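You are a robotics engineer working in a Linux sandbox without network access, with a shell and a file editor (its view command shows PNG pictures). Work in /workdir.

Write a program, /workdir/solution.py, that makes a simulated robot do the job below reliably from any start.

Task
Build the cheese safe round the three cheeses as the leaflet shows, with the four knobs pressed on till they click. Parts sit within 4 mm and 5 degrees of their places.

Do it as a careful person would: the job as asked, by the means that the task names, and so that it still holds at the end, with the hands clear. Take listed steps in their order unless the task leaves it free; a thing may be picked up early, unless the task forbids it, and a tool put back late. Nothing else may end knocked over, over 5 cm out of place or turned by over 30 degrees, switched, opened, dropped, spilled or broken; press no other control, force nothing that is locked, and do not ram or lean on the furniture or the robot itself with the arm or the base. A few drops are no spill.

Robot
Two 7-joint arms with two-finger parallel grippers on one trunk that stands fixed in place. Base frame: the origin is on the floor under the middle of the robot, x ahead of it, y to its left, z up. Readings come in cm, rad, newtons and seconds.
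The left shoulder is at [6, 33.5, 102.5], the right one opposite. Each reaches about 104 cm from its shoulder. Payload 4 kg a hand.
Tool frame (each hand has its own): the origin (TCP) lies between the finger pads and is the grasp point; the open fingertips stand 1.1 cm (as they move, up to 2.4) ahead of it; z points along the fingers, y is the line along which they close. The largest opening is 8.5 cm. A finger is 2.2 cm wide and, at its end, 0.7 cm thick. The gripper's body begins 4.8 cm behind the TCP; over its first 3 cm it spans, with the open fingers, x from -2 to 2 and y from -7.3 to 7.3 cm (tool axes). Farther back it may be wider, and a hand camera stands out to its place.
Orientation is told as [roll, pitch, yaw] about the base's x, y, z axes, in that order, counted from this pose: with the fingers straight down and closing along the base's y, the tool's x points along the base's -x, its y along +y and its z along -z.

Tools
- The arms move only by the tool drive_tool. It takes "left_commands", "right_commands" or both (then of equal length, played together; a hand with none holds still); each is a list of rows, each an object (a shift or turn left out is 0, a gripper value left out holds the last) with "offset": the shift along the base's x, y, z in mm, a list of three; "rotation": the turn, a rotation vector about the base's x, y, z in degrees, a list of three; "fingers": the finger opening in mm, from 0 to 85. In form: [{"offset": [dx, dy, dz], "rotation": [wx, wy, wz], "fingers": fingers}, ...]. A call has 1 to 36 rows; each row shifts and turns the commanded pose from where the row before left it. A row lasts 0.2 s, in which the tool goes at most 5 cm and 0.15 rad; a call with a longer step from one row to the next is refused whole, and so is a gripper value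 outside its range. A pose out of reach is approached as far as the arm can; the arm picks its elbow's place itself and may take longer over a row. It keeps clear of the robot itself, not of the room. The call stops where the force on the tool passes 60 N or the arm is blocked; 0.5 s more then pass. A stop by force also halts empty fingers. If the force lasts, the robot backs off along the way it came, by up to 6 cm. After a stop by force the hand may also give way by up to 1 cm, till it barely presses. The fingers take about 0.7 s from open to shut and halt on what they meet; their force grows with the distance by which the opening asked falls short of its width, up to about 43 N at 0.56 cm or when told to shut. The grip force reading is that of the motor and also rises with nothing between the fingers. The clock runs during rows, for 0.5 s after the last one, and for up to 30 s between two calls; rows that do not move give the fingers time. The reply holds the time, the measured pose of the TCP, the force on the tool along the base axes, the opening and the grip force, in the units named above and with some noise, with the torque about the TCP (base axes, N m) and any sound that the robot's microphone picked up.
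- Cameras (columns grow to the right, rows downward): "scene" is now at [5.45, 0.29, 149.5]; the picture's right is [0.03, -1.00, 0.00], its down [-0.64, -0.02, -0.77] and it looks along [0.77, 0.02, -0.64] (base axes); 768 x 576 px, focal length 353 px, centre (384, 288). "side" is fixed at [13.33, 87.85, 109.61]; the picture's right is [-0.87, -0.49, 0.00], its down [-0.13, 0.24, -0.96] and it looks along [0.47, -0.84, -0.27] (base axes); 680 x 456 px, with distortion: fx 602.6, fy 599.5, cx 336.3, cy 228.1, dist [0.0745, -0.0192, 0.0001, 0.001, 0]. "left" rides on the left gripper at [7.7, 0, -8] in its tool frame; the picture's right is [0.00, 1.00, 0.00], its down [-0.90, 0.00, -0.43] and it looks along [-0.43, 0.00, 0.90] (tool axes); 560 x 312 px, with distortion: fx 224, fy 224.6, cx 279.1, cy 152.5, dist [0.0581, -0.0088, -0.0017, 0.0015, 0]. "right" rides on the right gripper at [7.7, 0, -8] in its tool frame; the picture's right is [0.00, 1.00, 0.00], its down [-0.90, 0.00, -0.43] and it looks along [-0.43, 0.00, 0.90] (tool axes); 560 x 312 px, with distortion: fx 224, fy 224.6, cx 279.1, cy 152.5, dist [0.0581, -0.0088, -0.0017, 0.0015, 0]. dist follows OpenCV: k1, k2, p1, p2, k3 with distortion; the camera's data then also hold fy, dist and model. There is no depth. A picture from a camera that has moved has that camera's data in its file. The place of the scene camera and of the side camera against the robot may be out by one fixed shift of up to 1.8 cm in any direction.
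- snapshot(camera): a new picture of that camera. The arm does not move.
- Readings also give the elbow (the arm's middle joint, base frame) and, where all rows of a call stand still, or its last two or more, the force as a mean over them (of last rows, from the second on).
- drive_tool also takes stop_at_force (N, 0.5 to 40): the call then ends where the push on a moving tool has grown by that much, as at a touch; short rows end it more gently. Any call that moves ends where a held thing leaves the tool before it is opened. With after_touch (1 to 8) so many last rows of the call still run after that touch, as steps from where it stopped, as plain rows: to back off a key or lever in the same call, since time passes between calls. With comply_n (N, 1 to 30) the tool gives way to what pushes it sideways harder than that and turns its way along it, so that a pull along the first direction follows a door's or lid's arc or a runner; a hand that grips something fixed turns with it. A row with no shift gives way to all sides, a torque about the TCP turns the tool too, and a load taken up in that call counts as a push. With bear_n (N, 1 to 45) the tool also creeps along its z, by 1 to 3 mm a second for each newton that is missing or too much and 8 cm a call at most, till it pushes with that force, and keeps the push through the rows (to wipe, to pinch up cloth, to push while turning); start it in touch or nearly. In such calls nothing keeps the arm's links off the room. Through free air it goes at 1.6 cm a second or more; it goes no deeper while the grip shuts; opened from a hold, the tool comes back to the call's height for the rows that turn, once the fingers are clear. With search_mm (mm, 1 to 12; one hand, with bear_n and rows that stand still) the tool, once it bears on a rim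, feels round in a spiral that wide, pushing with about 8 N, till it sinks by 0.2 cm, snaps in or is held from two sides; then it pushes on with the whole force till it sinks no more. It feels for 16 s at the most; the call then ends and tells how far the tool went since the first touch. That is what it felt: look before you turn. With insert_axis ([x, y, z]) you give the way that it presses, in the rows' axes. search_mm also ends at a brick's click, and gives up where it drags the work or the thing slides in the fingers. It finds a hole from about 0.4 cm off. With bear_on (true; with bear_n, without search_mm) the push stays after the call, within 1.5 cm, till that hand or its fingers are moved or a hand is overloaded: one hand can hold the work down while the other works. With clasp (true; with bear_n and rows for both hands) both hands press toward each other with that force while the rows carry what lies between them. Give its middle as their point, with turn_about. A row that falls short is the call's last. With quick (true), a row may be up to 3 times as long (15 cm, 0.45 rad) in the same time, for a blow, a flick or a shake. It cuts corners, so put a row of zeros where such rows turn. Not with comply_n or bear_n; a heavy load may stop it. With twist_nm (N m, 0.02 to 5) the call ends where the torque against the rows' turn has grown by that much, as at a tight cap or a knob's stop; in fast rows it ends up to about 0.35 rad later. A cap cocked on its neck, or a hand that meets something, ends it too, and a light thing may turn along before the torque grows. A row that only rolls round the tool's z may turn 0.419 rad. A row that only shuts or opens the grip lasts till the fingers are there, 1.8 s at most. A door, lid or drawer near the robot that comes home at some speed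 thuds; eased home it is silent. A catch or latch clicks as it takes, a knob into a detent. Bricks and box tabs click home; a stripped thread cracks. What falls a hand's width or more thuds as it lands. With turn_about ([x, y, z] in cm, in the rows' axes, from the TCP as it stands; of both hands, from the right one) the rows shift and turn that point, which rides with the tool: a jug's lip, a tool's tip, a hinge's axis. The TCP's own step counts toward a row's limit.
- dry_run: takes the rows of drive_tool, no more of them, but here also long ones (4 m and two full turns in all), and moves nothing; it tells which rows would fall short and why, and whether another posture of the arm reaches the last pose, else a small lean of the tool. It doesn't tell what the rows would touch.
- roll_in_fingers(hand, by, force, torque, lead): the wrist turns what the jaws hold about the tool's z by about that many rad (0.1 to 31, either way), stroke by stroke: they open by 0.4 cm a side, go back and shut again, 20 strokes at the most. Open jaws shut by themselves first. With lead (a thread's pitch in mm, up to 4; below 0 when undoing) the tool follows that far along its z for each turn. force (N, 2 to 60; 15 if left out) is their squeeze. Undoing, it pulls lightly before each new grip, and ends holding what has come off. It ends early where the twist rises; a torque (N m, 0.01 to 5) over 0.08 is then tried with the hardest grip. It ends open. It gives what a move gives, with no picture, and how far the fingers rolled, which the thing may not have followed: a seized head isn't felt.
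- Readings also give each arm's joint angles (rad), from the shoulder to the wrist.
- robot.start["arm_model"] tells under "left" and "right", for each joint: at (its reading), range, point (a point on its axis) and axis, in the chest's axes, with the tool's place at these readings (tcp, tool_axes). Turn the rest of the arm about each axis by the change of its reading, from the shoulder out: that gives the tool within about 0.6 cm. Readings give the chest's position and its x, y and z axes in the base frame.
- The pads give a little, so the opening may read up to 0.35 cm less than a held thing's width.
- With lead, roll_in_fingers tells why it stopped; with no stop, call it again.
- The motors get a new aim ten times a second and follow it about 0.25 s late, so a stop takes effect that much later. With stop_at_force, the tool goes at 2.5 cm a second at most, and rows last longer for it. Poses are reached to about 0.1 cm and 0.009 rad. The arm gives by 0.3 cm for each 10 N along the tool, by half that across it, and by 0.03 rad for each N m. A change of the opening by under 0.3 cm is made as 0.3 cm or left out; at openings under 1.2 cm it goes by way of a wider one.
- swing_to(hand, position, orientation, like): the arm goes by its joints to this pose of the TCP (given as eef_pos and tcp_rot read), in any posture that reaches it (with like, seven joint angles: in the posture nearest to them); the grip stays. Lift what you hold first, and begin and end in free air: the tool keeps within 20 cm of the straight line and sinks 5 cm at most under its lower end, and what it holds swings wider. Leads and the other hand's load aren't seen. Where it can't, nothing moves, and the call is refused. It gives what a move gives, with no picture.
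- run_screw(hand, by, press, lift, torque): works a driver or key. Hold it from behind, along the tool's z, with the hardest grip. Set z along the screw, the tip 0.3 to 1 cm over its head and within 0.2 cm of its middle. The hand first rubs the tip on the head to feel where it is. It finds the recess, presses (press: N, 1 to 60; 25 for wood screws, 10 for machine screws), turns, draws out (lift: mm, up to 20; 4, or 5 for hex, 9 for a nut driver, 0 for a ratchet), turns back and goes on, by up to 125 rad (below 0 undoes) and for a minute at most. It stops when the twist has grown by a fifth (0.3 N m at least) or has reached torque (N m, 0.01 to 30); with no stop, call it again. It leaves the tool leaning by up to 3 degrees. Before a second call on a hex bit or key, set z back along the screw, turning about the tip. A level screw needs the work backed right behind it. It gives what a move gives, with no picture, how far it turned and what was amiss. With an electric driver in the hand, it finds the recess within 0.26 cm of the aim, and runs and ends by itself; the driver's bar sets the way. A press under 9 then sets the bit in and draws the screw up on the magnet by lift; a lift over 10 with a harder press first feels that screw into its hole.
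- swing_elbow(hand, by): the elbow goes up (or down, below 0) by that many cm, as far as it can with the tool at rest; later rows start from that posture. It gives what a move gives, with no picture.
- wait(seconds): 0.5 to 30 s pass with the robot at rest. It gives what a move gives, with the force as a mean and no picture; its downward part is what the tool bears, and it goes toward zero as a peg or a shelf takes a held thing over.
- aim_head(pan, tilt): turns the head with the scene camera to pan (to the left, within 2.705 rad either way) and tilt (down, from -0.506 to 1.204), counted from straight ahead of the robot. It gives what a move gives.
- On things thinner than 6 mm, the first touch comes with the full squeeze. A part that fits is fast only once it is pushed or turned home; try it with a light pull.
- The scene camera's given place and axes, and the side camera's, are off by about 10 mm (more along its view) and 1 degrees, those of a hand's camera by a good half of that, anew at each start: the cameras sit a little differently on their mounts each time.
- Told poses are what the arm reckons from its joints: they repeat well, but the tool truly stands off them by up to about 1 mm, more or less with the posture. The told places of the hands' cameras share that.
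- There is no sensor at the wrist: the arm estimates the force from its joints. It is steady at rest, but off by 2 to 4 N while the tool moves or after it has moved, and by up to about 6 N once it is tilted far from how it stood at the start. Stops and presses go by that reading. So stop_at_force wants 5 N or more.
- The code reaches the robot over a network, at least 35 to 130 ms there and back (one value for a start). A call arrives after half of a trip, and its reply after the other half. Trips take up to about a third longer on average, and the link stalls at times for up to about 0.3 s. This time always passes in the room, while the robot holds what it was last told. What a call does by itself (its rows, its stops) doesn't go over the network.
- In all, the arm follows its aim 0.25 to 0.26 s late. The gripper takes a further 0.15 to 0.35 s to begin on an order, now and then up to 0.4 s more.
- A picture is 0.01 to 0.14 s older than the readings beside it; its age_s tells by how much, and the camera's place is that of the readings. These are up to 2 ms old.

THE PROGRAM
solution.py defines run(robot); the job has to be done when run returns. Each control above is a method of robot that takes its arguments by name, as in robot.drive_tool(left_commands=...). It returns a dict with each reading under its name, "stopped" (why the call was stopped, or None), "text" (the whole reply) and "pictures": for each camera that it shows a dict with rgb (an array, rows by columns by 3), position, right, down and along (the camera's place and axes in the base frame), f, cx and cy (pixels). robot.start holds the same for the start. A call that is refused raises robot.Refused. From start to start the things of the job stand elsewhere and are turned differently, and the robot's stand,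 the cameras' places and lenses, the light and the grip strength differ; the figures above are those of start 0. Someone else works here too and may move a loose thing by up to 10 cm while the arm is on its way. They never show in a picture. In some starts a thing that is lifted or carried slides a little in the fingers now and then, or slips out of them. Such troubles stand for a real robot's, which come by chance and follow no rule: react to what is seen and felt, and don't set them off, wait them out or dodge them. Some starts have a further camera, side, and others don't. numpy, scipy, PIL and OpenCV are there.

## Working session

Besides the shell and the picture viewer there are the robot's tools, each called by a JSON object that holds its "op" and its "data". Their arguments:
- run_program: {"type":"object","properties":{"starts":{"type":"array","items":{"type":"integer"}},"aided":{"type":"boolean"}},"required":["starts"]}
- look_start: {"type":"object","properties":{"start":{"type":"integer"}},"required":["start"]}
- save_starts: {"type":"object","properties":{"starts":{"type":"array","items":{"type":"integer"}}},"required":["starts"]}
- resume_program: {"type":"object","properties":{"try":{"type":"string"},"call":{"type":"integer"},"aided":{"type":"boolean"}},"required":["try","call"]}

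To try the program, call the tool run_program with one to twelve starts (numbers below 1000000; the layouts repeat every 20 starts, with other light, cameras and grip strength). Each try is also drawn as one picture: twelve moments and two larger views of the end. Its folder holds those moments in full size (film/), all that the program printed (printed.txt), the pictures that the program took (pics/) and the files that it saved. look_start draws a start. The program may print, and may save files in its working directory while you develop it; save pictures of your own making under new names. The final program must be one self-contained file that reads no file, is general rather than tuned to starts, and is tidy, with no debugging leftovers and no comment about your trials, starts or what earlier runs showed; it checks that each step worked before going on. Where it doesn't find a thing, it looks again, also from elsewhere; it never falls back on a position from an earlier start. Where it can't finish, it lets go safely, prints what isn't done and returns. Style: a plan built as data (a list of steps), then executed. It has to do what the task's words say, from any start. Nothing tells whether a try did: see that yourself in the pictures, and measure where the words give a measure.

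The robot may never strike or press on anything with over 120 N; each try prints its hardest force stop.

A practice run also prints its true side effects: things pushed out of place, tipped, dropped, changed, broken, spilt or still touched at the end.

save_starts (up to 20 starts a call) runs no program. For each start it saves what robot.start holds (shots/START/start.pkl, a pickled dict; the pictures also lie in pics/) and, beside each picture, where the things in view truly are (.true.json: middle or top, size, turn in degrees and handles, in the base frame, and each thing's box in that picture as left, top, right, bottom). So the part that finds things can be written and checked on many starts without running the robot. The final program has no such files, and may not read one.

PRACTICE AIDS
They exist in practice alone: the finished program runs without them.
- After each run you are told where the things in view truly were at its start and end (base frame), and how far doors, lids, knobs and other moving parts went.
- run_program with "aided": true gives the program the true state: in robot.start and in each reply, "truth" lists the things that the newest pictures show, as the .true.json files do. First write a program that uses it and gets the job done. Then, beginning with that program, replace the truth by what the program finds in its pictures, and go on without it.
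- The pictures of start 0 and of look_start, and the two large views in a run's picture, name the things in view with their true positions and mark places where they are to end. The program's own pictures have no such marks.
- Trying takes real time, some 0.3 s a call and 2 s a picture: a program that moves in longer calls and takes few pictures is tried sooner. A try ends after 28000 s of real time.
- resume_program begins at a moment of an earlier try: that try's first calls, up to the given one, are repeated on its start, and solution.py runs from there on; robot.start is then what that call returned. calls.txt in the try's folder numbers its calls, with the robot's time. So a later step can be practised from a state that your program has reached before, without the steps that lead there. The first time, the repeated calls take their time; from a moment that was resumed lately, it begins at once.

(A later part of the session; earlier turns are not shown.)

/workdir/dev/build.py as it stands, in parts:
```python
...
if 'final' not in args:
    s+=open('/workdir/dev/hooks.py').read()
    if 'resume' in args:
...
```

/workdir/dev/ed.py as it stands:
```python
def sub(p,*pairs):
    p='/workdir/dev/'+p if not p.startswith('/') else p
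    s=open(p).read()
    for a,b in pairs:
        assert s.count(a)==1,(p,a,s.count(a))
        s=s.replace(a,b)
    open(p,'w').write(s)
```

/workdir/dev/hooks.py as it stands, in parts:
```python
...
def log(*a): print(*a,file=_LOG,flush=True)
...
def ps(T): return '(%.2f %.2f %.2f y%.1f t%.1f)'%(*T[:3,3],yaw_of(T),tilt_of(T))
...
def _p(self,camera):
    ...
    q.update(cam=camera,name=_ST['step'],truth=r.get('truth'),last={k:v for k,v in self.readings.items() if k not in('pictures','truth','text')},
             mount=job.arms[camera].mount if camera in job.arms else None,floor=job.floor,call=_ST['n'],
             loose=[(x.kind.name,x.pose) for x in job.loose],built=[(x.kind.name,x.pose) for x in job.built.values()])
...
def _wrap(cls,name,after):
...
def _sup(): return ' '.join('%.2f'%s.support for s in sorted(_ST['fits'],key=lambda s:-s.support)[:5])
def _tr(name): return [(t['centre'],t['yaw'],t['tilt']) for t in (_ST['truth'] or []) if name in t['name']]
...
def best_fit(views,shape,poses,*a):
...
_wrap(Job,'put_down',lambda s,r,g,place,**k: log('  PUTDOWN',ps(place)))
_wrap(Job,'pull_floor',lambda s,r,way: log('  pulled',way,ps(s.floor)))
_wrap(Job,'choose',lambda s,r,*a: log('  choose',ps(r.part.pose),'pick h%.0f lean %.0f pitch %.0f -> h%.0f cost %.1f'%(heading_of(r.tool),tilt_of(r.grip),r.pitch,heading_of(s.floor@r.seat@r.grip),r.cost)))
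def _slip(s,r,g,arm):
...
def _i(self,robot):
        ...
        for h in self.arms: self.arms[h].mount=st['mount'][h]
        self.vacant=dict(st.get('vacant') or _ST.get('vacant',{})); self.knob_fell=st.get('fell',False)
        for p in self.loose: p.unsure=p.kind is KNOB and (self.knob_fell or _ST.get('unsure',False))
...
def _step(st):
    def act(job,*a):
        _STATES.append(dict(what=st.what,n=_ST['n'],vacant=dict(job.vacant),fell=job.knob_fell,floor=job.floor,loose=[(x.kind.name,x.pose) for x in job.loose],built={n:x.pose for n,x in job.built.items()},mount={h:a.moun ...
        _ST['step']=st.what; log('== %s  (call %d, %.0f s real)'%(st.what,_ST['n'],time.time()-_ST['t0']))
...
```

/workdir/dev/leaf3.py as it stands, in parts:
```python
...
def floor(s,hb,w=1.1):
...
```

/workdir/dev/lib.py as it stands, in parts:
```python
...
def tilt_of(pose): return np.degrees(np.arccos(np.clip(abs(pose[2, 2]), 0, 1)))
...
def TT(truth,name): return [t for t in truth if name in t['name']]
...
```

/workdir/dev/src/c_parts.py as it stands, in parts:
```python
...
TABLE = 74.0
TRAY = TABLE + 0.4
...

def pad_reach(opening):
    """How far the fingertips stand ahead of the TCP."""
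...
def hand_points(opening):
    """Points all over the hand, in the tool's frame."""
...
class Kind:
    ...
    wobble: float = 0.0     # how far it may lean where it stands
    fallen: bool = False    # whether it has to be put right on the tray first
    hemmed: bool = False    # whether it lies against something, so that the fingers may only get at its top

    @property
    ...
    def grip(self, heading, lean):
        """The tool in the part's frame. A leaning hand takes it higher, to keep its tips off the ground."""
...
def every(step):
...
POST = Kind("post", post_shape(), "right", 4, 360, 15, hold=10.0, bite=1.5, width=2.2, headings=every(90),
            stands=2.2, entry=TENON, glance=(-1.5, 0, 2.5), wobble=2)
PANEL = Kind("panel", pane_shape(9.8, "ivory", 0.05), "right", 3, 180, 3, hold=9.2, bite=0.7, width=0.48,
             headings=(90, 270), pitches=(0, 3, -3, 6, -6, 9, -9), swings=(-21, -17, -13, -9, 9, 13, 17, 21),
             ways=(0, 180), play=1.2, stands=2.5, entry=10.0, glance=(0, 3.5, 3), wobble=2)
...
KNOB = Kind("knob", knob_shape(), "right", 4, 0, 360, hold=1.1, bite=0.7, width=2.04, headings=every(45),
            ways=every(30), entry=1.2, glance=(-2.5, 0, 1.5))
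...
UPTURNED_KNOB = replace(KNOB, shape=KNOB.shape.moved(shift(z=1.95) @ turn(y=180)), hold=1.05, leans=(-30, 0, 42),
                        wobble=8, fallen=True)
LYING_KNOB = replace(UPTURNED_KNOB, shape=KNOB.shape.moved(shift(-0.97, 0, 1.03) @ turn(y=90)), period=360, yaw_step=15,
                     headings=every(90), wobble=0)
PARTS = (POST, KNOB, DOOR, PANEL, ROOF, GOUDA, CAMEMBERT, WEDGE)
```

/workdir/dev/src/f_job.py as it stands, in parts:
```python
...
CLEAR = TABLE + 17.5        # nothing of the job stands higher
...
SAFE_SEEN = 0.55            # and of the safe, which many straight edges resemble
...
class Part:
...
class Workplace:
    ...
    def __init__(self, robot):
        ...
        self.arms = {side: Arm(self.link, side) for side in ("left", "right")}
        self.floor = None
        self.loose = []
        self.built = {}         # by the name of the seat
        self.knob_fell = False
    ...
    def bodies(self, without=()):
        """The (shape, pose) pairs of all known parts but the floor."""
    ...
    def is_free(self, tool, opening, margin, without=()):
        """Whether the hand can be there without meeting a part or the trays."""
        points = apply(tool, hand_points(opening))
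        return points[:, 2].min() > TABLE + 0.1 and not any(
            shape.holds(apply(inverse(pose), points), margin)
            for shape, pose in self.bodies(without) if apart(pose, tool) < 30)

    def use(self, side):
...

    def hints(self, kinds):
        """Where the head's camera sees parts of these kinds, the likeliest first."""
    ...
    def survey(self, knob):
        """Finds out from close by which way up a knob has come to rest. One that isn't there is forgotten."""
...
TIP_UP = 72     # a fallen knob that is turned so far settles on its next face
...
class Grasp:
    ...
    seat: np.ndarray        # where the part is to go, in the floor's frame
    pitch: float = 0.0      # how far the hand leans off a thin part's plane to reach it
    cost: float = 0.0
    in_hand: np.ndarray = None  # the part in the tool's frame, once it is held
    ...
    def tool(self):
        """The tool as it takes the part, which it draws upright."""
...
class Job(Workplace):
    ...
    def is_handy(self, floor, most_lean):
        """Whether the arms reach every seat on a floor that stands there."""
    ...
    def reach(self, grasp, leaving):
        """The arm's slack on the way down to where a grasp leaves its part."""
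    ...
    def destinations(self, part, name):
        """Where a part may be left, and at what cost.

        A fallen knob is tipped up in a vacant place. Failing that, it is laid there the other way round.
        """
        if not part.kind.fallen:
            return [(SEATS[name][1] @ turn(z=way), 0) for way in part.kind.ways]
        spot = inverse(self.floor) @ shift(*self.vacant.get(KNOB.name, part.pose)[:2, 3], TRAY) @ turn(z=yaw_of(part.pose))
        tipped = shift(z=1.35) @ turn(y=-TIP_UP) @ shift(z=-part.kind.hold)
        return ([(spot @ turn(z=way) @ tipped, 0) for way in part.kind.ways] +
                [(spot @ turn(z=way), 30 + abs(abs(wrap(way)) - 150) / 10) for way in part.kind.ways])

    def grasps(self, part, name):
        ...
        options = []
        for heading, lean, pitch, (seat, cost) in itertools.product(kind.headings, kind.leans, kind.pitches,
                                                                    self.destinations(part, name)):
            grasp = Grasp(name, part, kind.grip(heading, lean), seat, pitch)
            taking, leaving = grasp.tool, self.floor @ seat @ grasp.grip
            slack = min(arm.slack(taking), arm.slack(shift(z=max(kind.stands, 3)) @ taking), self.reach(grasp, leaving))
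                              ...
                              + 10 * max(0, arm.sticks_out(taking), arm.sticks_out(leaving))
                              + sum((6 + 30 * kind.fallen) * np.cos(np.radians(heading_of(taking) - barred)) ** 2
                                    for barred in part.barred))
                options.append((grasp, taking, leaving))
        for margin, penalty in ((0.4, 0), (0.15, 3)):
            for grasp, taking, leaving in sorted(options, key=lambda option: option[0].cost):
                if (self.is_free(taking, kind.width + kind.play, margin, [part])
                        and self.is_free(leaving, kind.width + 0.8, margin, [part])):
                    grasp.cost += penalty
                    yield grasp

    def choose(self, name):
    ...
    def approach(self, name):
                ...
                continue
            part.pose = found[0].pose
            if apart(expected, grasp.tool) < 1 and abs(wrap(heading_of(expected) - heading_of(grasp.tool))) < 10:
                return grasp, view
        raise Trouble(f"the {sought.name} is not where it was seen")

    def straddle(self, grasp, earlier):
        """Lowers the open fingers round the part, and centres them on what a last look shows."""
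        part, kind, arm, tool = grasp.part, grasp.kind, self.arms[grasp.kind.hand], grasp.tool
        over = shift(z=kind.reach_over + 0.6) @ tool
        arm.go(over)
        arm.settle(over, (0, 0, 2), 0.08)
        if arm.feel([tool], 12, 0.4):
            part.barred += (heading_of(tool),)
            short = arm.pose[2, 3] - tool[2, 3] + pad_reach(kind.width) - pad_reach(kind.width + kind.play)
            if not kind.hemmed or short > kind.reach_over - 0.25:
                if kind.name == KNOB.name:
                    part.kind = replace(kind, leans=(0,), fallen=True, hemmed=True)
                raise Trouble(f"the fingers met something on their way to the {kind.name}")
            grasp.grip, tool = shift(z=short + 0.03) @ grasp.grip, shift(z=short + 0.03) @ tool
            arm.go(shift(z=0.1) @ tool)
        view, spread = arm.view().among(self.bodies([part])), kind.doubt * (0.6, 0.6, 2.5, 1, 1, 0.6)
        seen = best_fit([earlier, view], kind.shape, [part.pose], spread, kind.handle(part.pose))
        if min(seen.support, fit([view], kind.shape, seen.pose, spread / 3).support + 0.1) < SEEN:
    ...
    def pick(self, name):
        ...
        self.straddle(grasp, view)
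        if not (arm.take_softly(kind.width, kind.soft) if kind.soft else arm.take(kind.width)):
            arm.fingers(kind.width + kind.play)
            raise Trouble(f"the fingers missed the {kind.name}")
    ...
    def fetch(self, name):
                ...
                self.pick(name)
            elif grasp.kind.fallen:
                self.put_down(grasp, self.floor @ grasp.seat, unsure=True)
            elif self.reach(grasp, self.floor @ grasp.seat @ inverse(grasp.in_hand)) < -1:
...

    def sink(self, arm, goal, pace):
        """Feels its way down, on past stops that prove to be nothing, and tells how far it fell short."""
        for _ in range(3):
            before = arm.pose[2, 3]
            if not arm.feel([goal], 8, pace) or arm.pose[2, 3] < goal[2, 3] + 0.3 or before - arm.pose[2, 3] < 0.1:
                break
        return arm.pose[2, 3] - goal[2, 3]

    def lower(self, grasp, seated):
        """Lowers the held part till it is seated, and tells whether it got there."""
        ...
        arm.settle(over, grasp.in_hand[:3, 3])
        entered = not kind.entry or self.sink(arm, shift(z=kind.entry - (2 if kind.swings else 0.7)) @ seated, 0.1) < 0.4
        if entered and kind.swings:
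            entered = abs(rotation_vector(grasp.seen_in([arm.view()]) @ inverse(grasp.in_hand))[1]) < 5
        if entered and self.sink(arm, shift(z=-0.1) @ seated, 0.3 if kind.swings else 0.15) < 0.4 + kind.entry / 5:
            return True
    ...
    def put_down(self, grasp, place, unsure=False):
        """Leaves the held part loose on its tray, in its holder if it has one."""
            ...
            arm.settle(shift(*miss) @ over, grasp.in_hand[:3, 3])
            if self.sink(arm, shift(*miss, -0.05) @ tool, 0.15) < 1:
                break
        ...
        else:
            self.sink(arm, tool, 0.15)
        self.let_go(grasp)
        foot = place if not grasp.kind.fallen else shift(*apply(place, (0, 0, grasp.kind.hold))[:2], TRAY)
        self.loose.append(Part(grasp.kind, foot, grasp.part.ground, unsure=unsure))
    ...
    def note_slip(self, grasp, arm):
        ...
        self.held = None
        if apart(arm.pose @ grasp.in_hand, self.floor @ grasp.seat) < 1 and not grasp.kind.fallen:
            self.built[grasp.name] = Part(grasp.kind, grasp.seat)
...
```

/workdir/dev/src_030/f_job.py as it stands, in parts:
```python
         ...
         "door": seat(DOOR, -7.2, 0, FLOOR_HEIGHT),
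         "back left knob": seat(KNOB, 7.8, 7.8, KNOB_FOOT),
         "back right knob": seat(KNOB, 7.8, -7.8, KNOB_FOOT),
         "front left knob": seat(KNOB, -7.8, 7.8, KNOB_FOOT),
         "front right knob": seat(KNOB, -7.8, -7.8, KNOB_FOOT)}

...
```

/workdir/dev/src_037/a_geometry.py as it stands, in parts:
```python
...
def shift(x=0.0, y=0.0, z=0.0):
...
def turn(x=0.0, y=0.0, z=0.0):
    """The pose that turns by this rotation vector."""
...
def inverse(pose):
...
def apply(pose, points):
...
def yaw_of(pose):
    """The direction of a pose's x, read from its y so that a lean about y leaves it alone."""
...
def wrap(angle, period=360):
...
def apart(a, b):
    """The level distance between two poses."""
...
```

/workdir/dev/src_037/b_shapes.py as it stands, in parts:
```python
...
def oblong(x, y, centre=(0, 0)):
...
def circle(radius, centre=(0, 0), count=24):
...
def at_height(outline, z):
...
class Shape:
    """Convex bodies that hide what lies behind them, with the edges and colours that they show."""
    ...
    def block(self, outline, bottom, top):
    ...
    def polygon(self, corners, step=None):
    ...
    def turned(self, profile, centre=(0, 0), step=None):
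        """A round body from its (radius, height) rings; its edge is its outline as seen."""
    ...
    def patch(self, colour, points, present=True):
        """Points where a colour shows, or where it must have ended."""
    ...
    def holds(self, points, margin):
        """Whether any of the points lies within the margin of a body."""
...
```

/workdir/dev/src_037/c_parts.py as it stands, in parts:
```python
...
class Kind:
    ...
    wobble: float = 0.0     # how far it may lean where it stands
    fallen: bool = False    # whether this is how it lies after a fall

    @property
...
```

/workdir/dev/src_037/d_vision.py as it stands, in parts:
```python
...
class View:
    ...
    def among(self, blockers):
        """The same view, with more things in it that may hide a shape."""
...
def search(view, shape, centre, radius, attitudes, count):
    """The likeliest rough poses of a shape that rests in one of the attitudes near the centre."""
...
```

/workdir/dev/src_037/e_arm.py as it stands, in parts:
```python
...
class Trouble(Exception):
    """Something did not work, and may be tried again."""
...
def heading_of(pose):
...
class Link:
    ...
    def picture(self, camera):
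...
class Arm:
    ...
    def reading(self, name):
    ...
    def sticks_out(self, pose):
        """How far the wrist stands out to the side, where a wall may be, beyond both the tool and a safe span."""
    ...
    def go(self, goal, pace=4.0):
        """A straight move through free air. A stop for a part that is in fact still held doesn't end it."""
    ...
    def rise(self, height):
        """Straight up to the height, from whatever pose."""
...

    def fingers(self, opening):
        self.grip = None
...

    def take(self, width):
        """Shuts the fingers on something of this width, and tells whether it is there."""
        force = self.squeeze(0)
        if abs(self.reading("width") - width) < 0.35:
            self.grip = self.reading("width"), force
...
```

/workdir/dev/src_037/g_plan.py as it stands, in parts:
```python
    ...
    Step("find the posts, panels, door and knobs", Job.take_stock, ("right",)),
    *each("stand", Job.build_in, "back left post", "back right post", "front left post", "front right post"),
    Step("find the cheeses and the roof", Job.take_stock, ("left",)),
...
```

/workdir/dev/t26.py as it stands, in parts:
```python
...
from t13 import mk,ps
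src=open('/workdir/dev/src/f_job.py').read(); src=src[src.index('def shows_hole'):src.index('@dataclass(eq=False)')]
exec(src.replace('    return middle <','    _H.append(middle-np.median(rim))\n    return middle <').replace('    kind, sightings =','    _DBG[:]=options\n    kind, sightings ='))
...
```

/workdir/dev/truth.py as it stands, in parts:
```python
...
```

```bash
cd /workdir; python3 - <<'E'
import sys; sys.path.insert(0,'dev')
from ed import sub
sub('src/c_parts.py',
("""    fallen: bool = False    # whether it has to be put right on the tray first
    hemmed: bool = False    # whether it lies against something, so that the fingers may only get at its top
""","""    fallen: bool = False    # whether this is how it lies after a fall
"""),
("""def pad_reach(opening):""",'''def rack_shape():
    """The rack for the posts, the cleats for the panes behind it, and the rim of the tray round both."""
    outline, top = oblong(3.2, 20), 1.35
    shape = Shape(0.8).block(outline, 0, top).polygon(at_height(outline, top))
    for y in (-7.8, -2.6, 2.6, 7.8):
        shape.polygon(at_height(oblong(1.33, 1.33, (0, y)), top), 0.4)
    for centre in itertools.product((6.1, 10.1, 14.1, 18.1), (-4.2, 4.2)):
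        shape.block(oblong(2.0, 1.7, centre), 0, 1.8)
    for x, y in ((-9.7, -11.8), (21.1, 11.8)):
        shape.block(oblong(0.6, 24, (x, 0)), 0, 0.8).block(oblong(31, 0.6, (5.7, y)), 0, 0.8)
    return shape.patch("beech", [(0, y, top) for y in (-5.2, 0, 5.2)])


def pad_reach(opening):'''),
("""PARTS = (POST,""","""RACK = rack_shape()
PARTS = (POST,"""))
sub('src/f_job.py',
("""        self.floor = None
        self.loose = []
""","""        self.floor = self.rack = None
        self.loose = []
"""),
('''        """Whether the hand can be there without meeting a part or the trays."""
        points = apply(tool, hand_points(opening))
        return points[:, 2].min() > TABLE + 0.1 and not any(
            shape.holds(apply(inverse(pose), points), margin)
            for shape, pose in self.bodies(without) if apart(pose, tool) < 30)
''','''        """Whether the hand can be there without meeting a part, the rack or the table."""
        points = apply(tool, hand_points(opening))
        obstacles = self.bodies(without) + [(RACK, self.rack)] * (self.rack is not None and RACK not in without)
        return points[:, 2].min() > TABLE + 0.1 and not any(
            shape.holds(apply(inverse(pose), points[points[:, 2] < pose[2, 3] + shape.height + 1]), margin)
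            for shape, pose in obstacles if apart(pose, tool) < 30)
'''),
('''    def hints(self, kinds):''','''    def note_rack(self):
        """The rack lies under the row of posts, with the panes behind it."""
        posts = np.array([p.pose[:2, 3] for p in self.loose if p.kind is POST])
        panes = np.array([p.pose[:2, 3] for p in self.loose if p.kind is PANEL])
        across = np.linalg.svd(posts - posts.mean(0))[2][1]
        back = across * np.sign(across @ (panes.mean(0) - posts.mean(0)))
        self.rack = shift(*posts.mean(0), TRAY) @ turn(z=np.degrees(np.arctan2(back[1], back[0])))

    def see_rack(self, view):
        """Brings the pose of the rack, which may slide with its tray, up to date from a view."""
        starts = [self.rack] + search(view, RACK, self.rack[:3, 3], 2.5, [turn(z=yaw_of(self.rack))], 3)
        seen = best_fit([view], RACK, starts, [0.4, 0.4, 0, 0, 0, 1.5])
        if seen.support > SAFE_SEEN:
            self.rack = seen.pose

    def hints(self, kinds):'''),
('''    pitch: float = 0.0      # how far the hand leans off a thin part's plane to reach it
''','''    purpose: str = "seat"   # or for a knob, which then goes to a free place first: "tip up" or "move"
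    pitch: float = 0.0      # how far the hand leans off a thin part's plane to reach it
'''),
('''        """Where a part may be left, and at what cost.

        A fallen knob is tipped up in a vacant place. Failing that, it is laid there the other way round.
        """
        if not part.kind.fallen:
            return [(SEATS[name][1] @ turn(z=way), 0) for way in part.kind.ways]
        spot = inverse(self.floor) @ shift(*self.vacant.get(KNOB.name, part.pose)[:2, 3], TRAY) @ turn(z=yaw_of(part.pose))
        tipped = shift(z=1.35) @ turn(y=-TIP_UP) @ shift(z=-part.kind.hold)
        return ([(spot @ turn(z=way) @ tipped, 0) for way in part.kind.ways] +
                [(spot @ turn(z=way), 30 + abs(abs(wrap(way)) - 150) / 10) for way in part.kind.ways])
''','''        """Where a part may be left, to what purpose and at what cost.

        A fallen knob is tipped up in a free place. One that is hard to get at is just moved there, and turned.
        """
        kind = part.kind
        seats = [(SEATS[name][1] @ turn(z=way), "seat", 0) for way in kind.ways]
        if kind.name != KNOB.name:
            return seats
        room = lambda place: min([6] + [apart(place, other.pose) for other in self.loose if other is not part])
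        spot = max((self.rack @ shift(-5.5, y) for y in (0, 5, -5, 7.5, -7.5)), key=room)
        spot = inverse(self.floor) @ shift(*spot[:3, 3]) @ turn(z=yaw_of(part.pose))
        tipped = shift(z=1.35) @ turn(y=-TIP_UP) @ shift(z=-kind.hold)
        tips = [(spot @ turn(z=way) @ tipped, "tip up", 0) for way in kind.ways]
        moves = [(spot @ turn(z=way), "move", 50 + abs(abs(wrap(way)) - 150 * kind.fallen) / 10) for way in kind.ways]
        return moves + ([] if part.barred else tips if kind.fallen else seats)
'''),
('''        for heading, lean, pitch, (seat, cost) in itertools.product(kind.headings, kind.leans, kind.pitches,
                                                                    self.destinations(part, name)):
            grasp = Grasp(name, part, kind.grip(heading, lean), seat, pitch)
''','''        for heading, lean, pitch, (seat, purpose, cost) in itertools.product(kind.headings, kind.leans, kind.pitches,
                                                                             self.destinations(part, name)):
            if purpose == "move" and lean:
                continue
            grasp = Grasp(name, part, kind.grip(heading, lean), seat, purpose, pitch)
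'''),
('''                              + sum((6 + 30 * kind.fallen) * np.cos(np.radians(heading_of(taking) - barred)) ** 2
                                    for barred in part.barred))
                options.append((grasp, taking, leaving))
        for margin, penalty in ((0.4, 0), (0.15, 3)):
            for grasp, taking, leaving in sorted(options, key=lambda option: option[0].cost):
                if (self.is_free(taking, kind.width + kind.play, margin, [part])
                        and self.is_free(leaving, kind.width + 0.8, margin, [part])):
                    grasp.cost += penalty
                    yield grasp
''','''                              + 6 * sum(np.cos(np.radians(heading_of(taking) - np.array(part.barred))) ** 2))
                options += [(grasp.cost, grasp, 0.4, [part]), (grasp.cost + 25, grasp, 0.15, [part])]
                options += [(grasp.cost + 50, grasp, 0.15, [part, RACK])] * (purpose == "move")
        for cost, grasp, margin, without in sorted(options, key=lambda option: option[0]):
            if (self.is_free(grasp.tool, kind.width + kind.play, margin, without)
                    and self.is_free(self.floor @ grasp.seat @ grasp.grip, kind.width + 0.8, margin, [part])):
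                yield replace(grasp, cost=cost)
'''),
('''            part.pose = found[0].pose
            if apart(expected, grasp.tool) < 1 and abs(wrap(heading_of(expected) - heading_of(grasp.tool))) < 10:
                return grasp, view
''','''            part.pose, rack = found[0].pose, self.rack
            if sought is KNOB:
                self.see_rack(view)
            moved = max(apart(expected, grasp.tool), 2 * apart(rack, self.rack))
            if moved < 1 and abs(wrap(heading_of(expected) - heading_of(grasp.tool))) < 10:
                return grasp, view
'''),
('''        """Lowers the open fingers round the part, and centres them on what a last look shows."""
''','''        """Lowers the open fingers round the part, and centres them on what a last look shows.

        A knob that is only to be moved is taken by its top if the fingers come to rest on something beside it.
        """
'''),
('''        if arm.feel([tool], 12, 0.4):
            part.barred += (heading_of(tool),)
            short = arm.pose[2, 3] - tool[2, 3] + pad_reach(kind.width) - pad_reach(kind.width + kind.play)
            if not kind.hemmed or short > kind.reach_over - 0.25:
                if kind.name == KNOB.name:
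                    part.kind = replace(kind, leans=(0,), fallen=True, hemmed=True)
                raise Trouble(f"the fingers met something on their way to the {kind.name}")
            grasp.grip, tool = shift(z=short + 0.03) @ grasp.grip, shift(z=short + 0.03) @ tool
            arm.go(shift(z=0.1) @ tool)
        view, spread = arm.view().among(self.bodies([part])), kind.doubt * (0.6, 0.6, 2.5, 1, 1, 0.6)
''','''        spread = kind.doubt * (0.6, 0.6, 2.5, 1, 1, 0.6)
        short = arm.sink(tool, 0.4, 12)
        if short > 0.3:
            part.barred += (heading_of(tool),)
            if grasp.purpose != "move" or short > kind.reach_over - 0.4:
                raise Trouble(f"the fingers met something on their way to the {kind.name}")
            clear = shift(z=short + 0.2)
            grasp.grip, tool, spread[2] = clear @ grasp.grip, clear @ tool, 0
            arm.go(tool)
        view = arm.view().among(self.bodies([part]))
'''),
('''        if not (arm.take_softly(kind.width, kind.soft) if kind.soft else arm.take(kind.width)):
''','''        give = 0.9 if grasp.purpose == "move" else 0.35
        if not (arm.take_softly(kind.width, kind.soft) if kind.soft else arm.take(kind.width, give)):
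'''),
('''            elif grasp.kind.fallen:
                self.put_down''','''            elif grasp.purpose != "seat":
                self.put_down'''),
('''    def sink(self, arm, goal, pace):
        """Feels its way down, on past stops that prove to be nothing, and tells how far it fell short."""
        for _ in range(3):
            before = arm.pose[2, 3]
            if not arm.feel([goal], 8, pace) or arm.pose[2, 3] < goal[2, 3] + 0.3 or before - arm.pose[2, 3] < 0.1:
                break
        return arm.pose[2, 3] - goal[2, 3]

''',''),
("self.sink(arm, shift(z=kind.entry - (2","arm.sink(shift(z=kind.entry - (2"),
("self.sink(arm, shift(z=-0.1)","arm.sink(shift(z=-0.1)"),
("self.sink(arm, shift(*miss, -0.05)","arm.sink(shift(*miss, -0.05)"),
("self.sink(arm, tool, 0.15)","arm.sink(tool, 0.15)"),
('''        foot = place if not grasp.kind.fallen else shift(''','''        foot = place if grasp.purpose == "seat" else shift('''),
('''self.floor @ grasp.seat) < 1 and not grasp.kind.fallen:''','''self.floor @ grasp.seat) < 1 and grasp.purpose == "seat":'''),
)
sub('src/e_arm.py',
('''    def fingers(self, opening):''','''    def sink(self, goal, pace, force=8.0):
        """Feels its way down, on past stops that prove to be nothing, and tells how far it fell short."""
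        for _ in range(3):
            before = self.pose[2, 3]
            if not self.feel([goal], force, pace) or self.pose[2, 3] < goal[2, 3] + 0.3 or before - self.pose[2, 3] < 0.1:
                break
        return self.pose[2, 3] - goal[2, 3]

    def fingers(self, opening):'''),
('''    def take(self, width):
        """Shuts the fingers on something of this width, and tells whether it is there."""
        force = self.squeeze(0)
        if abs(self.reading("width") - width) < 0.35:''','''    def take(self, width, give):
        """Shuts the fingers on something of about this width, and tells whether it is there."""
        force = self.squeeze(0)
        if abs(self.reading("width") - width) < give:'''))
sub('src/g_plan.py',
('''    *each("stand",''','''    Step("note where the rack is", Job.note_rack),
    *each("stand",'''))
sub('hooks.py',
("vacant=dict(job.vacant),","vacant=dict(job.vacant),rack=job.rack,"),
("self.knob_fell=st.get('fell',False)","self.knob_fell=st.get('fell',False); self.rack=st.get('rack',_ST.get('rack'))"),
("_wrap(Job,'pull_floor'","_wrap(Job,'see_rack',lambda s,r,v: log('  p%d'%_ST['pic'],'rack',ps(s.rack),_sup()))\n_wrap(Job,'pull_floor'"),
("cost %.1f'%(heading_of(r.tool)","cost %.1f '%(heading_of(r.tool)"),("heading_of(s.floor@r.seat@r.grip),r.cost)","heading_of(s.floor@r.seat@r.grip),r.cost)+r.purpose"),
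("floor=job.floor,call=","floor=job.floor,rack=job.rack,call="))
E
grep -n "def holds" -A4 dev/src/b_shapes.py; cat dev/t13.py | head -30
```

```text
120:    def holds(self, points, margin):
121-        """Whether any of the points lies within the margin of a body."""
122-        return any(((points @ faces[:, :3].T + faces[:, 3]).max(1) < margin).any() for faces in self.faces)
123-
124-
import sys,time; sys.path.insert(0,'/workdir/dev')
from lib import *
class J(Job):
    def __init__(s,p):
        s.floor=p['floor']; s.loose=[Part(KINDS[n],T) for n,T in p['loose']]; s.built={k:Part(KINDS[n],T) for k,(n,T) in enumerate(p['built'])}
def mk(p):
    T=toolpose(p); return J(p),View(p,None if p['mount'] is None or np.allclose(p['mount'],np.eye(4)) else p['mount'],[(finger_shape(p['last'][p['cam']+'_width']),T)]),T
def ps(T): return '(%.2f %.2f %.2f y%.1f t%.1f)'%(*T[:3,3],yaw_of(T),tilt_of(T))
if __name__=='__main__':
  S=load('024_start3'); ims=[]
  for k in (36,37,38):
    p=S[k]; j,v,T=mk(p); bl=[(SHAPES[p['held'][0]],T@p['held'][2])] if 'held' in p else []
    print(k,ps(j.floor),TT(p['truth'],'floor')[0]['centre'],TT(p['truth'],'floor')[0]['yaw'])
    for r in (0,1):
        j.floor=p['floor']; t=time.time(); j.see_safe(v,r,bl); print(r,ps(j.floor),time.time()-t)
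        if k>36: ims.append(overlay(v,[(FLOOR.shape,j.floor)]+[(q.kind.shape,j.floor@q.pose) for q in j.frame()],sc=1.7,label='%d r%d'%(k,r)))
  mont(ims,2,'/workdir/view/a.png')
```

```bash
cd /workdir; python3 - <<'E'
import sys; sys.path.insert(0,'dev')
from ed import sub
sub('src/f_job.py',
('''        spot = inverse(self.floor) @ shift(*spot[:3, 3]) @ turn(z=yaw_of(part.pose))
''','''        if apart(spot, part.pose) < 1.5 and not (kind.fallen or part.barred):
            return seats
        spot = inverse(self.floor) @ shift(*spot[:3, 3]) @ turn(z=yaw_of(part.pose))
'''))
E
cat > dev/t34.py <<'E'
import sys,time,types,collections; sys.path.insert(0,'/workdir/dev')
from lib import *
from truth import truth
rng=np.random.default_rng(0)
def mock(s):
    st,T=truth(s); job=Job(types.SimpleNamespace(start=st))
    P=TT(T,'post'); D=TT(T,'door')[0]; F=TT(T,'floor')[0]
    c=np.mean([p['centre'][:2] for p in P],0); job.rack=shift(*c,TRAY)@turn(z=wrap(D['yaw']+90,180))@shift(.6)
    job.floor=shift(*F['centre'][:2],TABLE)@turn(z=wrap(F['yaw'],90))
    for k in range(30):
        if job.is_handy(job.floor,20 if k==0 else 15): break
        job.floor=job.floor@shift(-.5)
    job.built={n:Part(*SEATS[n]) for n in SEATS if 'knob' not in n}
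    return job
if __name__=='__main__':
  for s in range(20):
    job=mock(s); job.loose=[Part(KNOB,shift(*apply(job.rack,(-6.2,y,0)))) for y in (7.8,2.6,-2.6,-7.8)]
    out=[]; t=time.time()
    for n in [n for n in SEATS if 'knob' in n]:
        g=job.choose(n); job.loose.remove(g.part); job.built[n]=Part(KNOB,g.seat); out.append('%s h%.0f l%.0f c%.0f'%(g.purpose[0],heading_of(g.tool),tilt_of(g.grip),g.cost))
    t=time.time()-t; del job.built[n]
    # a fallen knob anywhere on the tray's front part: how many grasps till it is on its way to the seat
    steps=[]
    for r in range(6):
        kind=[KNOB,LYING_KNOB,LYING_KNOB,UPTURNED_KNOB][r%4]
        while 1:
            pose=shift(*apply(job.rack,(rng.uniform(-8.4,6),rng.uniform(-10.4,10.4),0)))@turn(z=rng.uniform(-180,180)*(kind is LYING_KNOB))
            if not RACK.holds(apply(inverse(job.rack)@pose,at_height(circle(1.03),.5)),0): break
        seq=''
        for k in range(8):
            job.loose=[Part(kind,pose)]
            try: g=job.choose(n)
            except Trouble: seq+='!'; break
            seq+=g.purpose[0].upper() if g.cost>=100 else g.purpose[0]
            if g.purpose=='seat': break
            P=job.floor@g.seat; yaw=yaw_of(P); pose=shift(*apply(P,(0,0,kind.hold))[:2],TRAY)
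            if g.purpose=='tip up': kind=KNOB if kind is LYING_KNOB else LYING_KNOB
            if kind is LYING_KNOB: pose=pose@turn(z=yaw+rng.normal(0,5))
        steps.append(seq)
    print(s,'%.1fs'%t,out,steps,flush=True)
E
python3 dev/t34.py
```

```text
0 3.1s ['s h135 l15 c3', 's h-0 l0 c0', 's h-0 l0 c0', 's h-0 l0 c0'] ['s', 'Mts', 'Mts', 'tts', 's', 'mts']
1 3.3s ['s h135 l10 c2', 's h-0 l0 c0', 's h-0 l0 c0', 's h-0 l0 c0'] ['s', 'mts', 'Mts', 'mtts', 's', 'mts']
2 3.1s ['s h-0 l10 c2', 's h-0 l0 c0', 's h-0 l0 c0', 's h-0 l0 c0'] ['s', 'mts', 'mts', 'Mtts', 's', 'ts']
3 3.2s ['s h-0 l0 c0', 's h-0 l0 c0', 's h-0 l0 c0', 's h45 l0 c0'] ['s', 'mts', 'Mts', 'Mtts', 's', 'Mts']
4 3.1s ['s h-0 l10 c2', 's h-0 l0 c0', 's h-45 l0 c0', 's h-45 l0 c0'] ['s', 'mts', 'mts', 'tts', 's', 'ts']
5 3.6s ['s h-0 l0 c1', 's h-135 l5 c1', 's h45 l0 c2', 's h45 l0 c2'] ['s', 'mts', 'Mts', 'Mtts', 's', 'Mts']
6 3.1s ['s h45 l0 c0', 's h-0 l0 c0', 's h-0 l0 c0', 's h45 l0 c0'] ['s', 'Mmts', 'Mts', 'Mtmts', 's', 'ts']
7 2.9s ['s h45 l10 c2', 's h-135 l0 c0', 's h45 l0 c0', 's h45 l0 c0'] ['s', 'Mts', 'ts', 'tts', 's', 'Mts']
8 3.0s ['s h135 l10 c3', 's h135 l0 c0', 's h135 l0 c0', 's h135 l0 c0'] ['Ms', 'ts', 'ts', 'mtts', 's', 'Mts']
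9 3.1s ['s h-0 l0 c1', 's h-0 l0 c0', 's h-45 l0 c0', 's h-0 l0 c0'] ['s', 'ts', 'ts', 'mtts', 's', 'ts']
10 2.9s ['s h135 l15 c3', 's h-0 l0 c0', 's h-0 l0 c0', 's h-0 l0 c1'] ['Ms', 'Mts', 'mmts', 'Mtts', 's', 'mts']
11 2.9s ['s h-135 l10 c2', 's h-0 l0 c0', 's h-0 l0 c0', 's h45 l0 c0'] ['Ms', 'Mts', 'ts', 'tts', 's', 'mmts']
12 3.0s ['s h-45 l15 c3', 's h-0 l0 c0', 's h135 l0 c0', 's h-0 l0 c0'] ['Ms', 'Mts', 'Mts', 'Mtts', 's', 'Mts']
13 3.1s ['s h45 l5 c1', 's h-0 l0 c0', 's h-0 l0 c0', 's h45 l0 c0'] ['s', 'Mts', 'Mts', 'Mtts', 'Ms', 'Mts']
14 3.1s ['s h-0 l0 c0', 's h-0 l0 c0', 's h-45 l0 c0', 's h-45 l0 c0'] ['s', 'Mts', 'ts', 'Mtts', 's', 'ts']
15 3.0s ['s h-45 l10 c2', 's h135 l0 c0', 's h135 l0 c0', 's h-0 l0 c0'] ['s', 'Mts', 'mts', 'mtts', 's', 'Mts']
16 2.9s ['s h135 l10 c3', 's h-0 l0 c0', 's h-0 l0 c0', 's h-0 l0 c0'] ['s', 'ts', 'ts', 'Mtts', 's', 'Mts']
17 3.1s ['s h135 l10 c2', 's h-135 l10 c2', 's h-135 l10 c2', 's h-0 l0 c2'] ['Ms', 'Mts', 'Mts', 'tts', 's', 'ts']
18 3.1s ['s h-0 l10 c3', 's h-0 l0 c0', 's h-45 l0 c0', 's h-0 l0 c0'] ['s', 'ts', 'mts', 'Mtts', 's', 'Mts']
19 3.2s ['s h-0 l10 c3', 's h-0 l0 c0', 's h-0 l0 c0', 's h-0 l0 c0'] ['s', 'ts', 'ts', 'tts', 'Ms', 'ts']
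```

```bash
cd /workdir; sed -n '/def destinations/,/def choose/p' dev/src/f_job.py
```

```text
    def destinations(self, part, name):
        """Where a part may be left, to what purpose and at what cost.

        A fallen knob is tipped up in a free place. One that is hard to get at is just moved there, and turned.
        """
        kind = part.kind
        seats = [(SEATS[name][1] @ turn(z=way), "seat", 0) for way in kind.ways]
        if kind.name != KNOB.name:
            return seats
        room = lambda place: min([6] + [apart(place, other.pose) for other in self.loose if other is not part])
        spot = max((self.rack @ shift(-5.5, y) for y in (0, 5, -5, 7.5, -7.5)), key=room)
        if apart(spot, part.pose) < 1.5 and not (kind.fallen or part.barred):
            return seats
        spot = inverse(self.floor) @ shift(*spot[:3, 3]) @ turn(z=yaw_of(part.pose))
        tipped = shift(z=1.35) @ turn(y=-TIP_UP) @ shift(z=-kind.hold)
        tips = [(spot @ turn(z=way) @ tipped, "tip up", 0) for way in kind.ways]
        moves = [(spot @ turn(z=way), "move", 50 + abs(abs(wrap(way)) - 150 * kind.fallen) / 10) for way in kind.ways]
        return moves + ([] if part.barred else tips if kind.fallen else seats)

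    def grasps(self, part, name):
        """The ways of taking a part that the arm reaches at both ends, without the hand meeting anything."""
        kind, arm = part.kind, self.arms[part.kind.hand]
        options = []
        for heading, lean, pitch, (seat, purpose, cost) in itertools.product(kind.headings, kind.leans, kind.pitches,
                                                                             self.destinations(part, name)):
            if purpose == "move" and lean:
                continue
            grasp = Grasp(name, part, kind.grip(heading, lean), seat, purpose, pitch)
            taking, leaving = grasp.tool, self.floor @ seat @ grasp.grip
            slack = min(arm.slack(taking), arm.slack(shift(z=max(kind.stands, 3)) @ taking), self.reach(grasp, leaving))
            if slack >= 0:
                grasp.cost = (cost + abs(lean) / 5 + abs(pitch) + 2 * max(0, 2 - slack)
                              + abs(heading_of(leaving) - heading_of(taking)) / 400
                              + 10 * max(0, arm.sticks_out(taking), arm.sticks_out(leaving))
                              + 6 * sum(np.cos(np.radians(heading_of(taking) - np.array(part.barred))) ** 2))
                options += [(grasp.cost, grasp, 0.4, [part]), (grasp.cost + 25, grasp, 0.15, [part])]
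                options += [(grasp.cost + 50, grasp, 0.15, [part, RACK])] * (purpose == "move")
        for cost, grasp, margin, without in sorted(options, key=lambda option: option[0]):
            if (self.is_free(grasp.tool, kind.width + kind.play, margin, without)
                    and self.is_free(self.floor @ grasp.seat @ grasp.grip, kind.width + 0.8, margin, [part])):
                yield replace(grasp, cost=cost)

    def choose(self, name):
```

```bash
cd /workdir; python3 - <<'E'
import re
p='dev/src/f_job.py'; s=open(p).read()
a=s.index('    def destinations('); b=s.index('    def choose(')
s=s[:a]+'''    def knob_detours(self, knob, name):
        """A fallen knob is tipped up in a free place. One that is hard to get at is first just moved there."""
        kind = knob.kind
        room = lambda place: min([6] + [apart(place, other.pose) for other in self.loose if other is not knob])
        spot = max((self.rack @ shift(-5.5, y) for y in (0, 5, -5, 7.5, -7.5)), key=room)
        if apart(spot, knob.pose) < 1.5 and not (kind.fallen or knob.barred):
            return
        for way in kind.ways:
            place = inverse(self.floor) @ shift(*spot[:3, 3]) @ turn(z=yaw_of(knob.pose) + way)
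            if kind.fallen and not knob.barred:
                tipped = place @ shift(z=1.35) @ turn(y=-TIP_UP) @ shift(z=-kind.hold)
                for heading, lean in itertools.product(kind.headings, kind.leans):
                    yield Grasp(name, knob, kind.grip(heading, lean), tipped, "tip up", cost=abs(lean) / 5)
            for heading in every(15):
                cost = 50
                if kind is LYING_KNOB:
                    along_it, across_it = abs(np.cos(np.radians(heading))), abs(np.sin(np.radians(heading)))
                    cost += 20 * along_it * across_it + 3 * along_it + abs(abs(wrap(way)) - 150) / 10
                yield Grasp(name, knob, kind.grip(heading, 0), place, "move", cost=cost)

    def grasps(self, part, name):
        """The ways of taking a part that the arm reaches at both ends, without the hand meeting anything."""
        kind, arm = part.kind, self.arms[part.kind.hand]
        ideas = [Grasp(name, part, kind.grip(heading, lean), SEATS[name][1] @ turn(z=way), "seat", pitch,
                       lean / 5 + abs(pitch))
                 for heading, lean, pitch, way in itertools.product(kind.headings, kind.leans, kind.pitches, kind.ways)]
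        if kind.name == KNOB.name:
            ideas = list(self.knob_detours(part, name)) + ([] if kind.fallen or part.barred else ideas)
        options = []
        for grasp in ideas:
            taking, leaving = grasp.tool, self.floor @ grasp.seat @ grasp.grip
            slack = min(arm.slack(taking), arm.slack(shift(z=max(kind.stands, 3)) @ taking), self.reach(grasp, leaving))
            if slack >= 0:
                cost = (grasp.cost + 2 * max(0, 2 - slack) + abs(heading_of(leaving) - heading_of(taking)) / 400
                        + 10 * max(0, arm.sticks_out(taking), arm.sticks_out(leaving))
                        + 6 * sum(np.cos(np.radians(heading_of(taking) - np.array(part.barred))) ** 2))
                options += [(cost, grasp, 0.4, [part]), (cost + 25, grasp, 0.15, [part])]
                options += [(cost + 50, grasp, 0.15, [part, RACK])] * (grasp.purpose == "move")
        for cost, grasp, margin, without in sorted(options, key=lambda option: option[0]):
            if (self.is_free(grasp.tool, kind.width + kind.play, margin, without)
                    and self.is_free(self.floor @ grasp.seat @ grasp.grip, kind.width + 0.8, margin, [part])):
                yield replace(grasp, cost=cost)

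'''+s[b:]
open(p,'w').write(s)
E
python3 dev/t34.py | cut -d']' -f2- | tr '\n' ' '
cat > dev/x_hem.py <<'E'
# practice only: tips knobs over and puts them against the rack, the rim and the cleats
_fasten=Job.fasten
def _do(job,part,ideas):
    ch,kd,fr=Job.choose,Job.knob_detours,Job.is_free
    Job.knob_detours=lambda s,k,n: ideas(k,n); part.barred=(0,)
    Job.choose=lambda s,n: next(s.grasps(part,n))
    Job.is_free=lambda s,t,o,m,w=(): fr(s,t,o,m,w if o>3.5 or t[2,2]>-.99 else [*w,RACK])
    try: job.pick('back left knob'); g=job.held; job.put_down(g,job.floor@g.seat)
    finally: Job.choose,Job.knob_detours,Job.is_free=ch,kd,fr
    job.arms['right'].rise(CLEAR+3); return job.loose[-1]
def _hem(job,tips,x,y,yaw,tipz,headings):
    part=min([p for p in job.loose if p.kind is KNOB],key=lambda p:p.pose[1,3]); y0=apply(inverse(job.rack),part.pose[:3,3])[1]
    spot=lambda: inverse(job.floor)@job.rack@shift(-5.5,float(np.clip(y0,-7,7)))
    for rep in range(tips):
        if rep==0: part.kind=replace(UPTURNED_KNOB,shape=KNOB.shape)
        part=_do(job,part,lambda k,n:[Grasp(n,k,k.kind.grip(h,l),spot()@turn(z=w)@shift(z=1.35)@turn(y=72 if rep else -72)@shift(z=-1.05),'tip up') for h in k.kind.headings for l in (-30,42) for w in every(30)])
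        job.survey(part); part=job.loose[-1]
    kind=part.kind
    part=_do(job,part,lambda k,n:[Grasp(n,k,shift(z=tipz-(k.kind.hold-k.kind.bite))@k.kind.grip(h,0),inverse(job.floor)@job.rack@shift(x,y)@turn(z=yaw+w),'move') for h in headings for w in (0,180)])
    part.unsure=True; job.knob_fell=True
    job.hidden=[q for q in job.loose if q is not part and q.kind.name=='knob']
_ch0=Job.choose
def _ch(s,n):
    knobs=[p for p in s.loose if p.kind.name=='knob']; hid=[q for q in getattr(s,'hidden',[]) if q in knobs]
    if len(hid)==len(knobs): hid=[]
    gr=Job.grasps; Job.grasps=lambda s,p,n: iter(()) if p in hid else gr(s,p,n)
    try: return _ch0(s,n)
    finally: Job.grasps=gr
Job.choose=_ch
def fasten(job,name):
    t=_HEM.pop(name,None)
    if t: job.hidden=[]; _hem(job,*t); job.link.picture('right'); log('  HEMMED',_tr('knob'))
    _fasten(job,name)
Job.fasten=fasten
_ST['rack']=shift(40.4,-31.3,TRAY)@turn(z=10)
_HEM={'back left knob':(1,-2.9,-6,40,1.45,(90,270)),'back right knob':(1,-2.68,-3,90,1.45,(0,180)),'front left knob':(2,-2.68,-3,0,1.45,every(45)),'front right knob':(1,-8.2,-10.2,0,1.2,(0,90,180,270))}
E
python3 dev/build.py resume 037_start25 "back left knob" dev/x_hem.py
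```

```text
 ['s', 'mts', 'Mts', 'tts', 's', 'mts']  ['s', 'mts', 'mts', 'mtts', 's', 'mts']  ['s', 'mts', 'mts', 'Mtts', 's', 'ts']  ['s', 'mts', 'mts', 'Mtts', 's', 'Mmts']  ['s', 'mts', 'mts', 'Mtts', 's', 'Mmts']  ['s', 'ts', 'mts', 'Mtts', 'Ms', 'Mts']  ['s', 'Mts', 'mmmmmmmm', 'mtmmmts', 's', 'mts']  ['s', 'mmts', 'ts', 'tts', 's', 'Mmts']  ['Ms', 'ts', 'mts', 'tts', 's', 'mts']  ['s', 'ts', 'ts', 'tts', 's', 'ts']  ['s', 'Mmts', 'ts', 'mtts', 'Ms', 'mts']  ['Ms', 'Mmts', 'ts', 'Mtts', 's', 'mmts']  ['s', 'ts', 'mmts', 'tts', 's', 'ts']  ['s', 'ts', 'mts', 'Mtts', 'Ms', 'Mmts']  ['s', 'Mts', 'mts', 'Mtts', 's', 'mts']  ['s', 'mts', 'ts', 'tts', 's', 'mts']  ['Ms', 'mts', 'Mts', 'tts', 's', 'ts']  ['s', 'ts', 'mts', 'mtts', 's', 'Mts']  ['s', 'ts', 'ts', 'tts', 'Ms', 'ts']  ['s', 'ts', 'ts', 'tts', 's', 'mts'] 037_start25 call 608 press on the back left knob
1914 lines
```

{"op": "resume_program", "data": {"try": "037_start25", "call": 608, "aided": true}}

```text
start 25: the program ran to its end; ended at 1869 s after 797 calls; force stops 0; side effects: none; picture: runs/041_start25/film.png
truly, at the start (base frame, cm): cheese safe floor middle [48.5, -1.0, 75.3], turned -94.0 degrees; grooved post middle [39.1, -23.6, 81.4], turned -80.0 degrees; grooved post middle [40.0, -28.8, 81.4], turned 10.0 degrees; grooved post middle [40.9, -33.9, 81.4], turned -80.0 degrees; grooved post middle [41.8, -39.0, 81.4], turned 10.0 degrees; gauze panel middle [46.5, -30.3, 79.3], turned -80.0 degrees; gauze panel middle [50.4, -29.6, 79.3], turned -80.0 degrees; gauze panel middle [54.3, -28.9, 79.3], turned -80.0 degrees; sliding gauze door middle [58.6, -28.1, 81.1], turned -80.0 degrees; small camembert middle [35.4, 39.6, 75.7], turned -10.0 degrees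; blue cheese wedge middle [34.0, 31.9, 76.0], turned -10.0 degrees; waxed gouda block middle [32.8, 25.1, 75.7], turned -10.0 degrees; cheese safe roof middle [49.5, 29.7, 76.5], turned -100.0 degrees; brass knob middle [33.0, -24.7, 75.4], turned -80.0 degrees; brass knob middle [33.9, -29.8, 75.4], turned -80.0 degrees; brass knob middle [34.8, -35.0, 75.4], turned -80.0 degrees
truly, at the end (base frame, cm): cheese safe floor middle [48.5, -1.0, 75.3], turned -94.0 degrees; grooved post middle [55.1, -8.7, 81.9], turned -95.0 degrees; grooved post middle [56.2, 5.6, 81.9], turned -5.0 degrees; grooved post middle [40.7, -7.6, 81.9], turned 176.0 degrees; grooved post middle [41.8, 6.7, 81.9], turned 84.0 degrees; gauze panel middle [55.7, -1.6, 81.5], turned -95.0 degrees; gauze panel middle [49.1, 6.2, 81.5], turned -5.0 degrees; gauze panel middle [47.9, -8.2, 81.5], turned -5.0 degrees; sliding gauze door middle [41.3, -0.4, 83.3], turned -94.0 degrees; small camembert middle [51.2, 1.5, 77.9], turned -14.0 degrees; blue cheese wedge middle [50.6, -4.7, 78.2], turned -5.0 degrees; waxed gouda block middle [45.1, -0.6, 77.9], turned 86.0 degrees; cheese safe roof middle [48.5, -1.0, 88.7], turned -95.0 degrees; brass knob middle [41.3, 7.4, 88.9], turned -74.0 degrees; brass knob middle [55.6, -9.4, 88.9], turned -83.0 degrees; brass knob middle [35.4, -35.1, 75.4], turned -169.0 degrees
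EXC ValueError('min() iterable argument is empty') press on the front right knob
```

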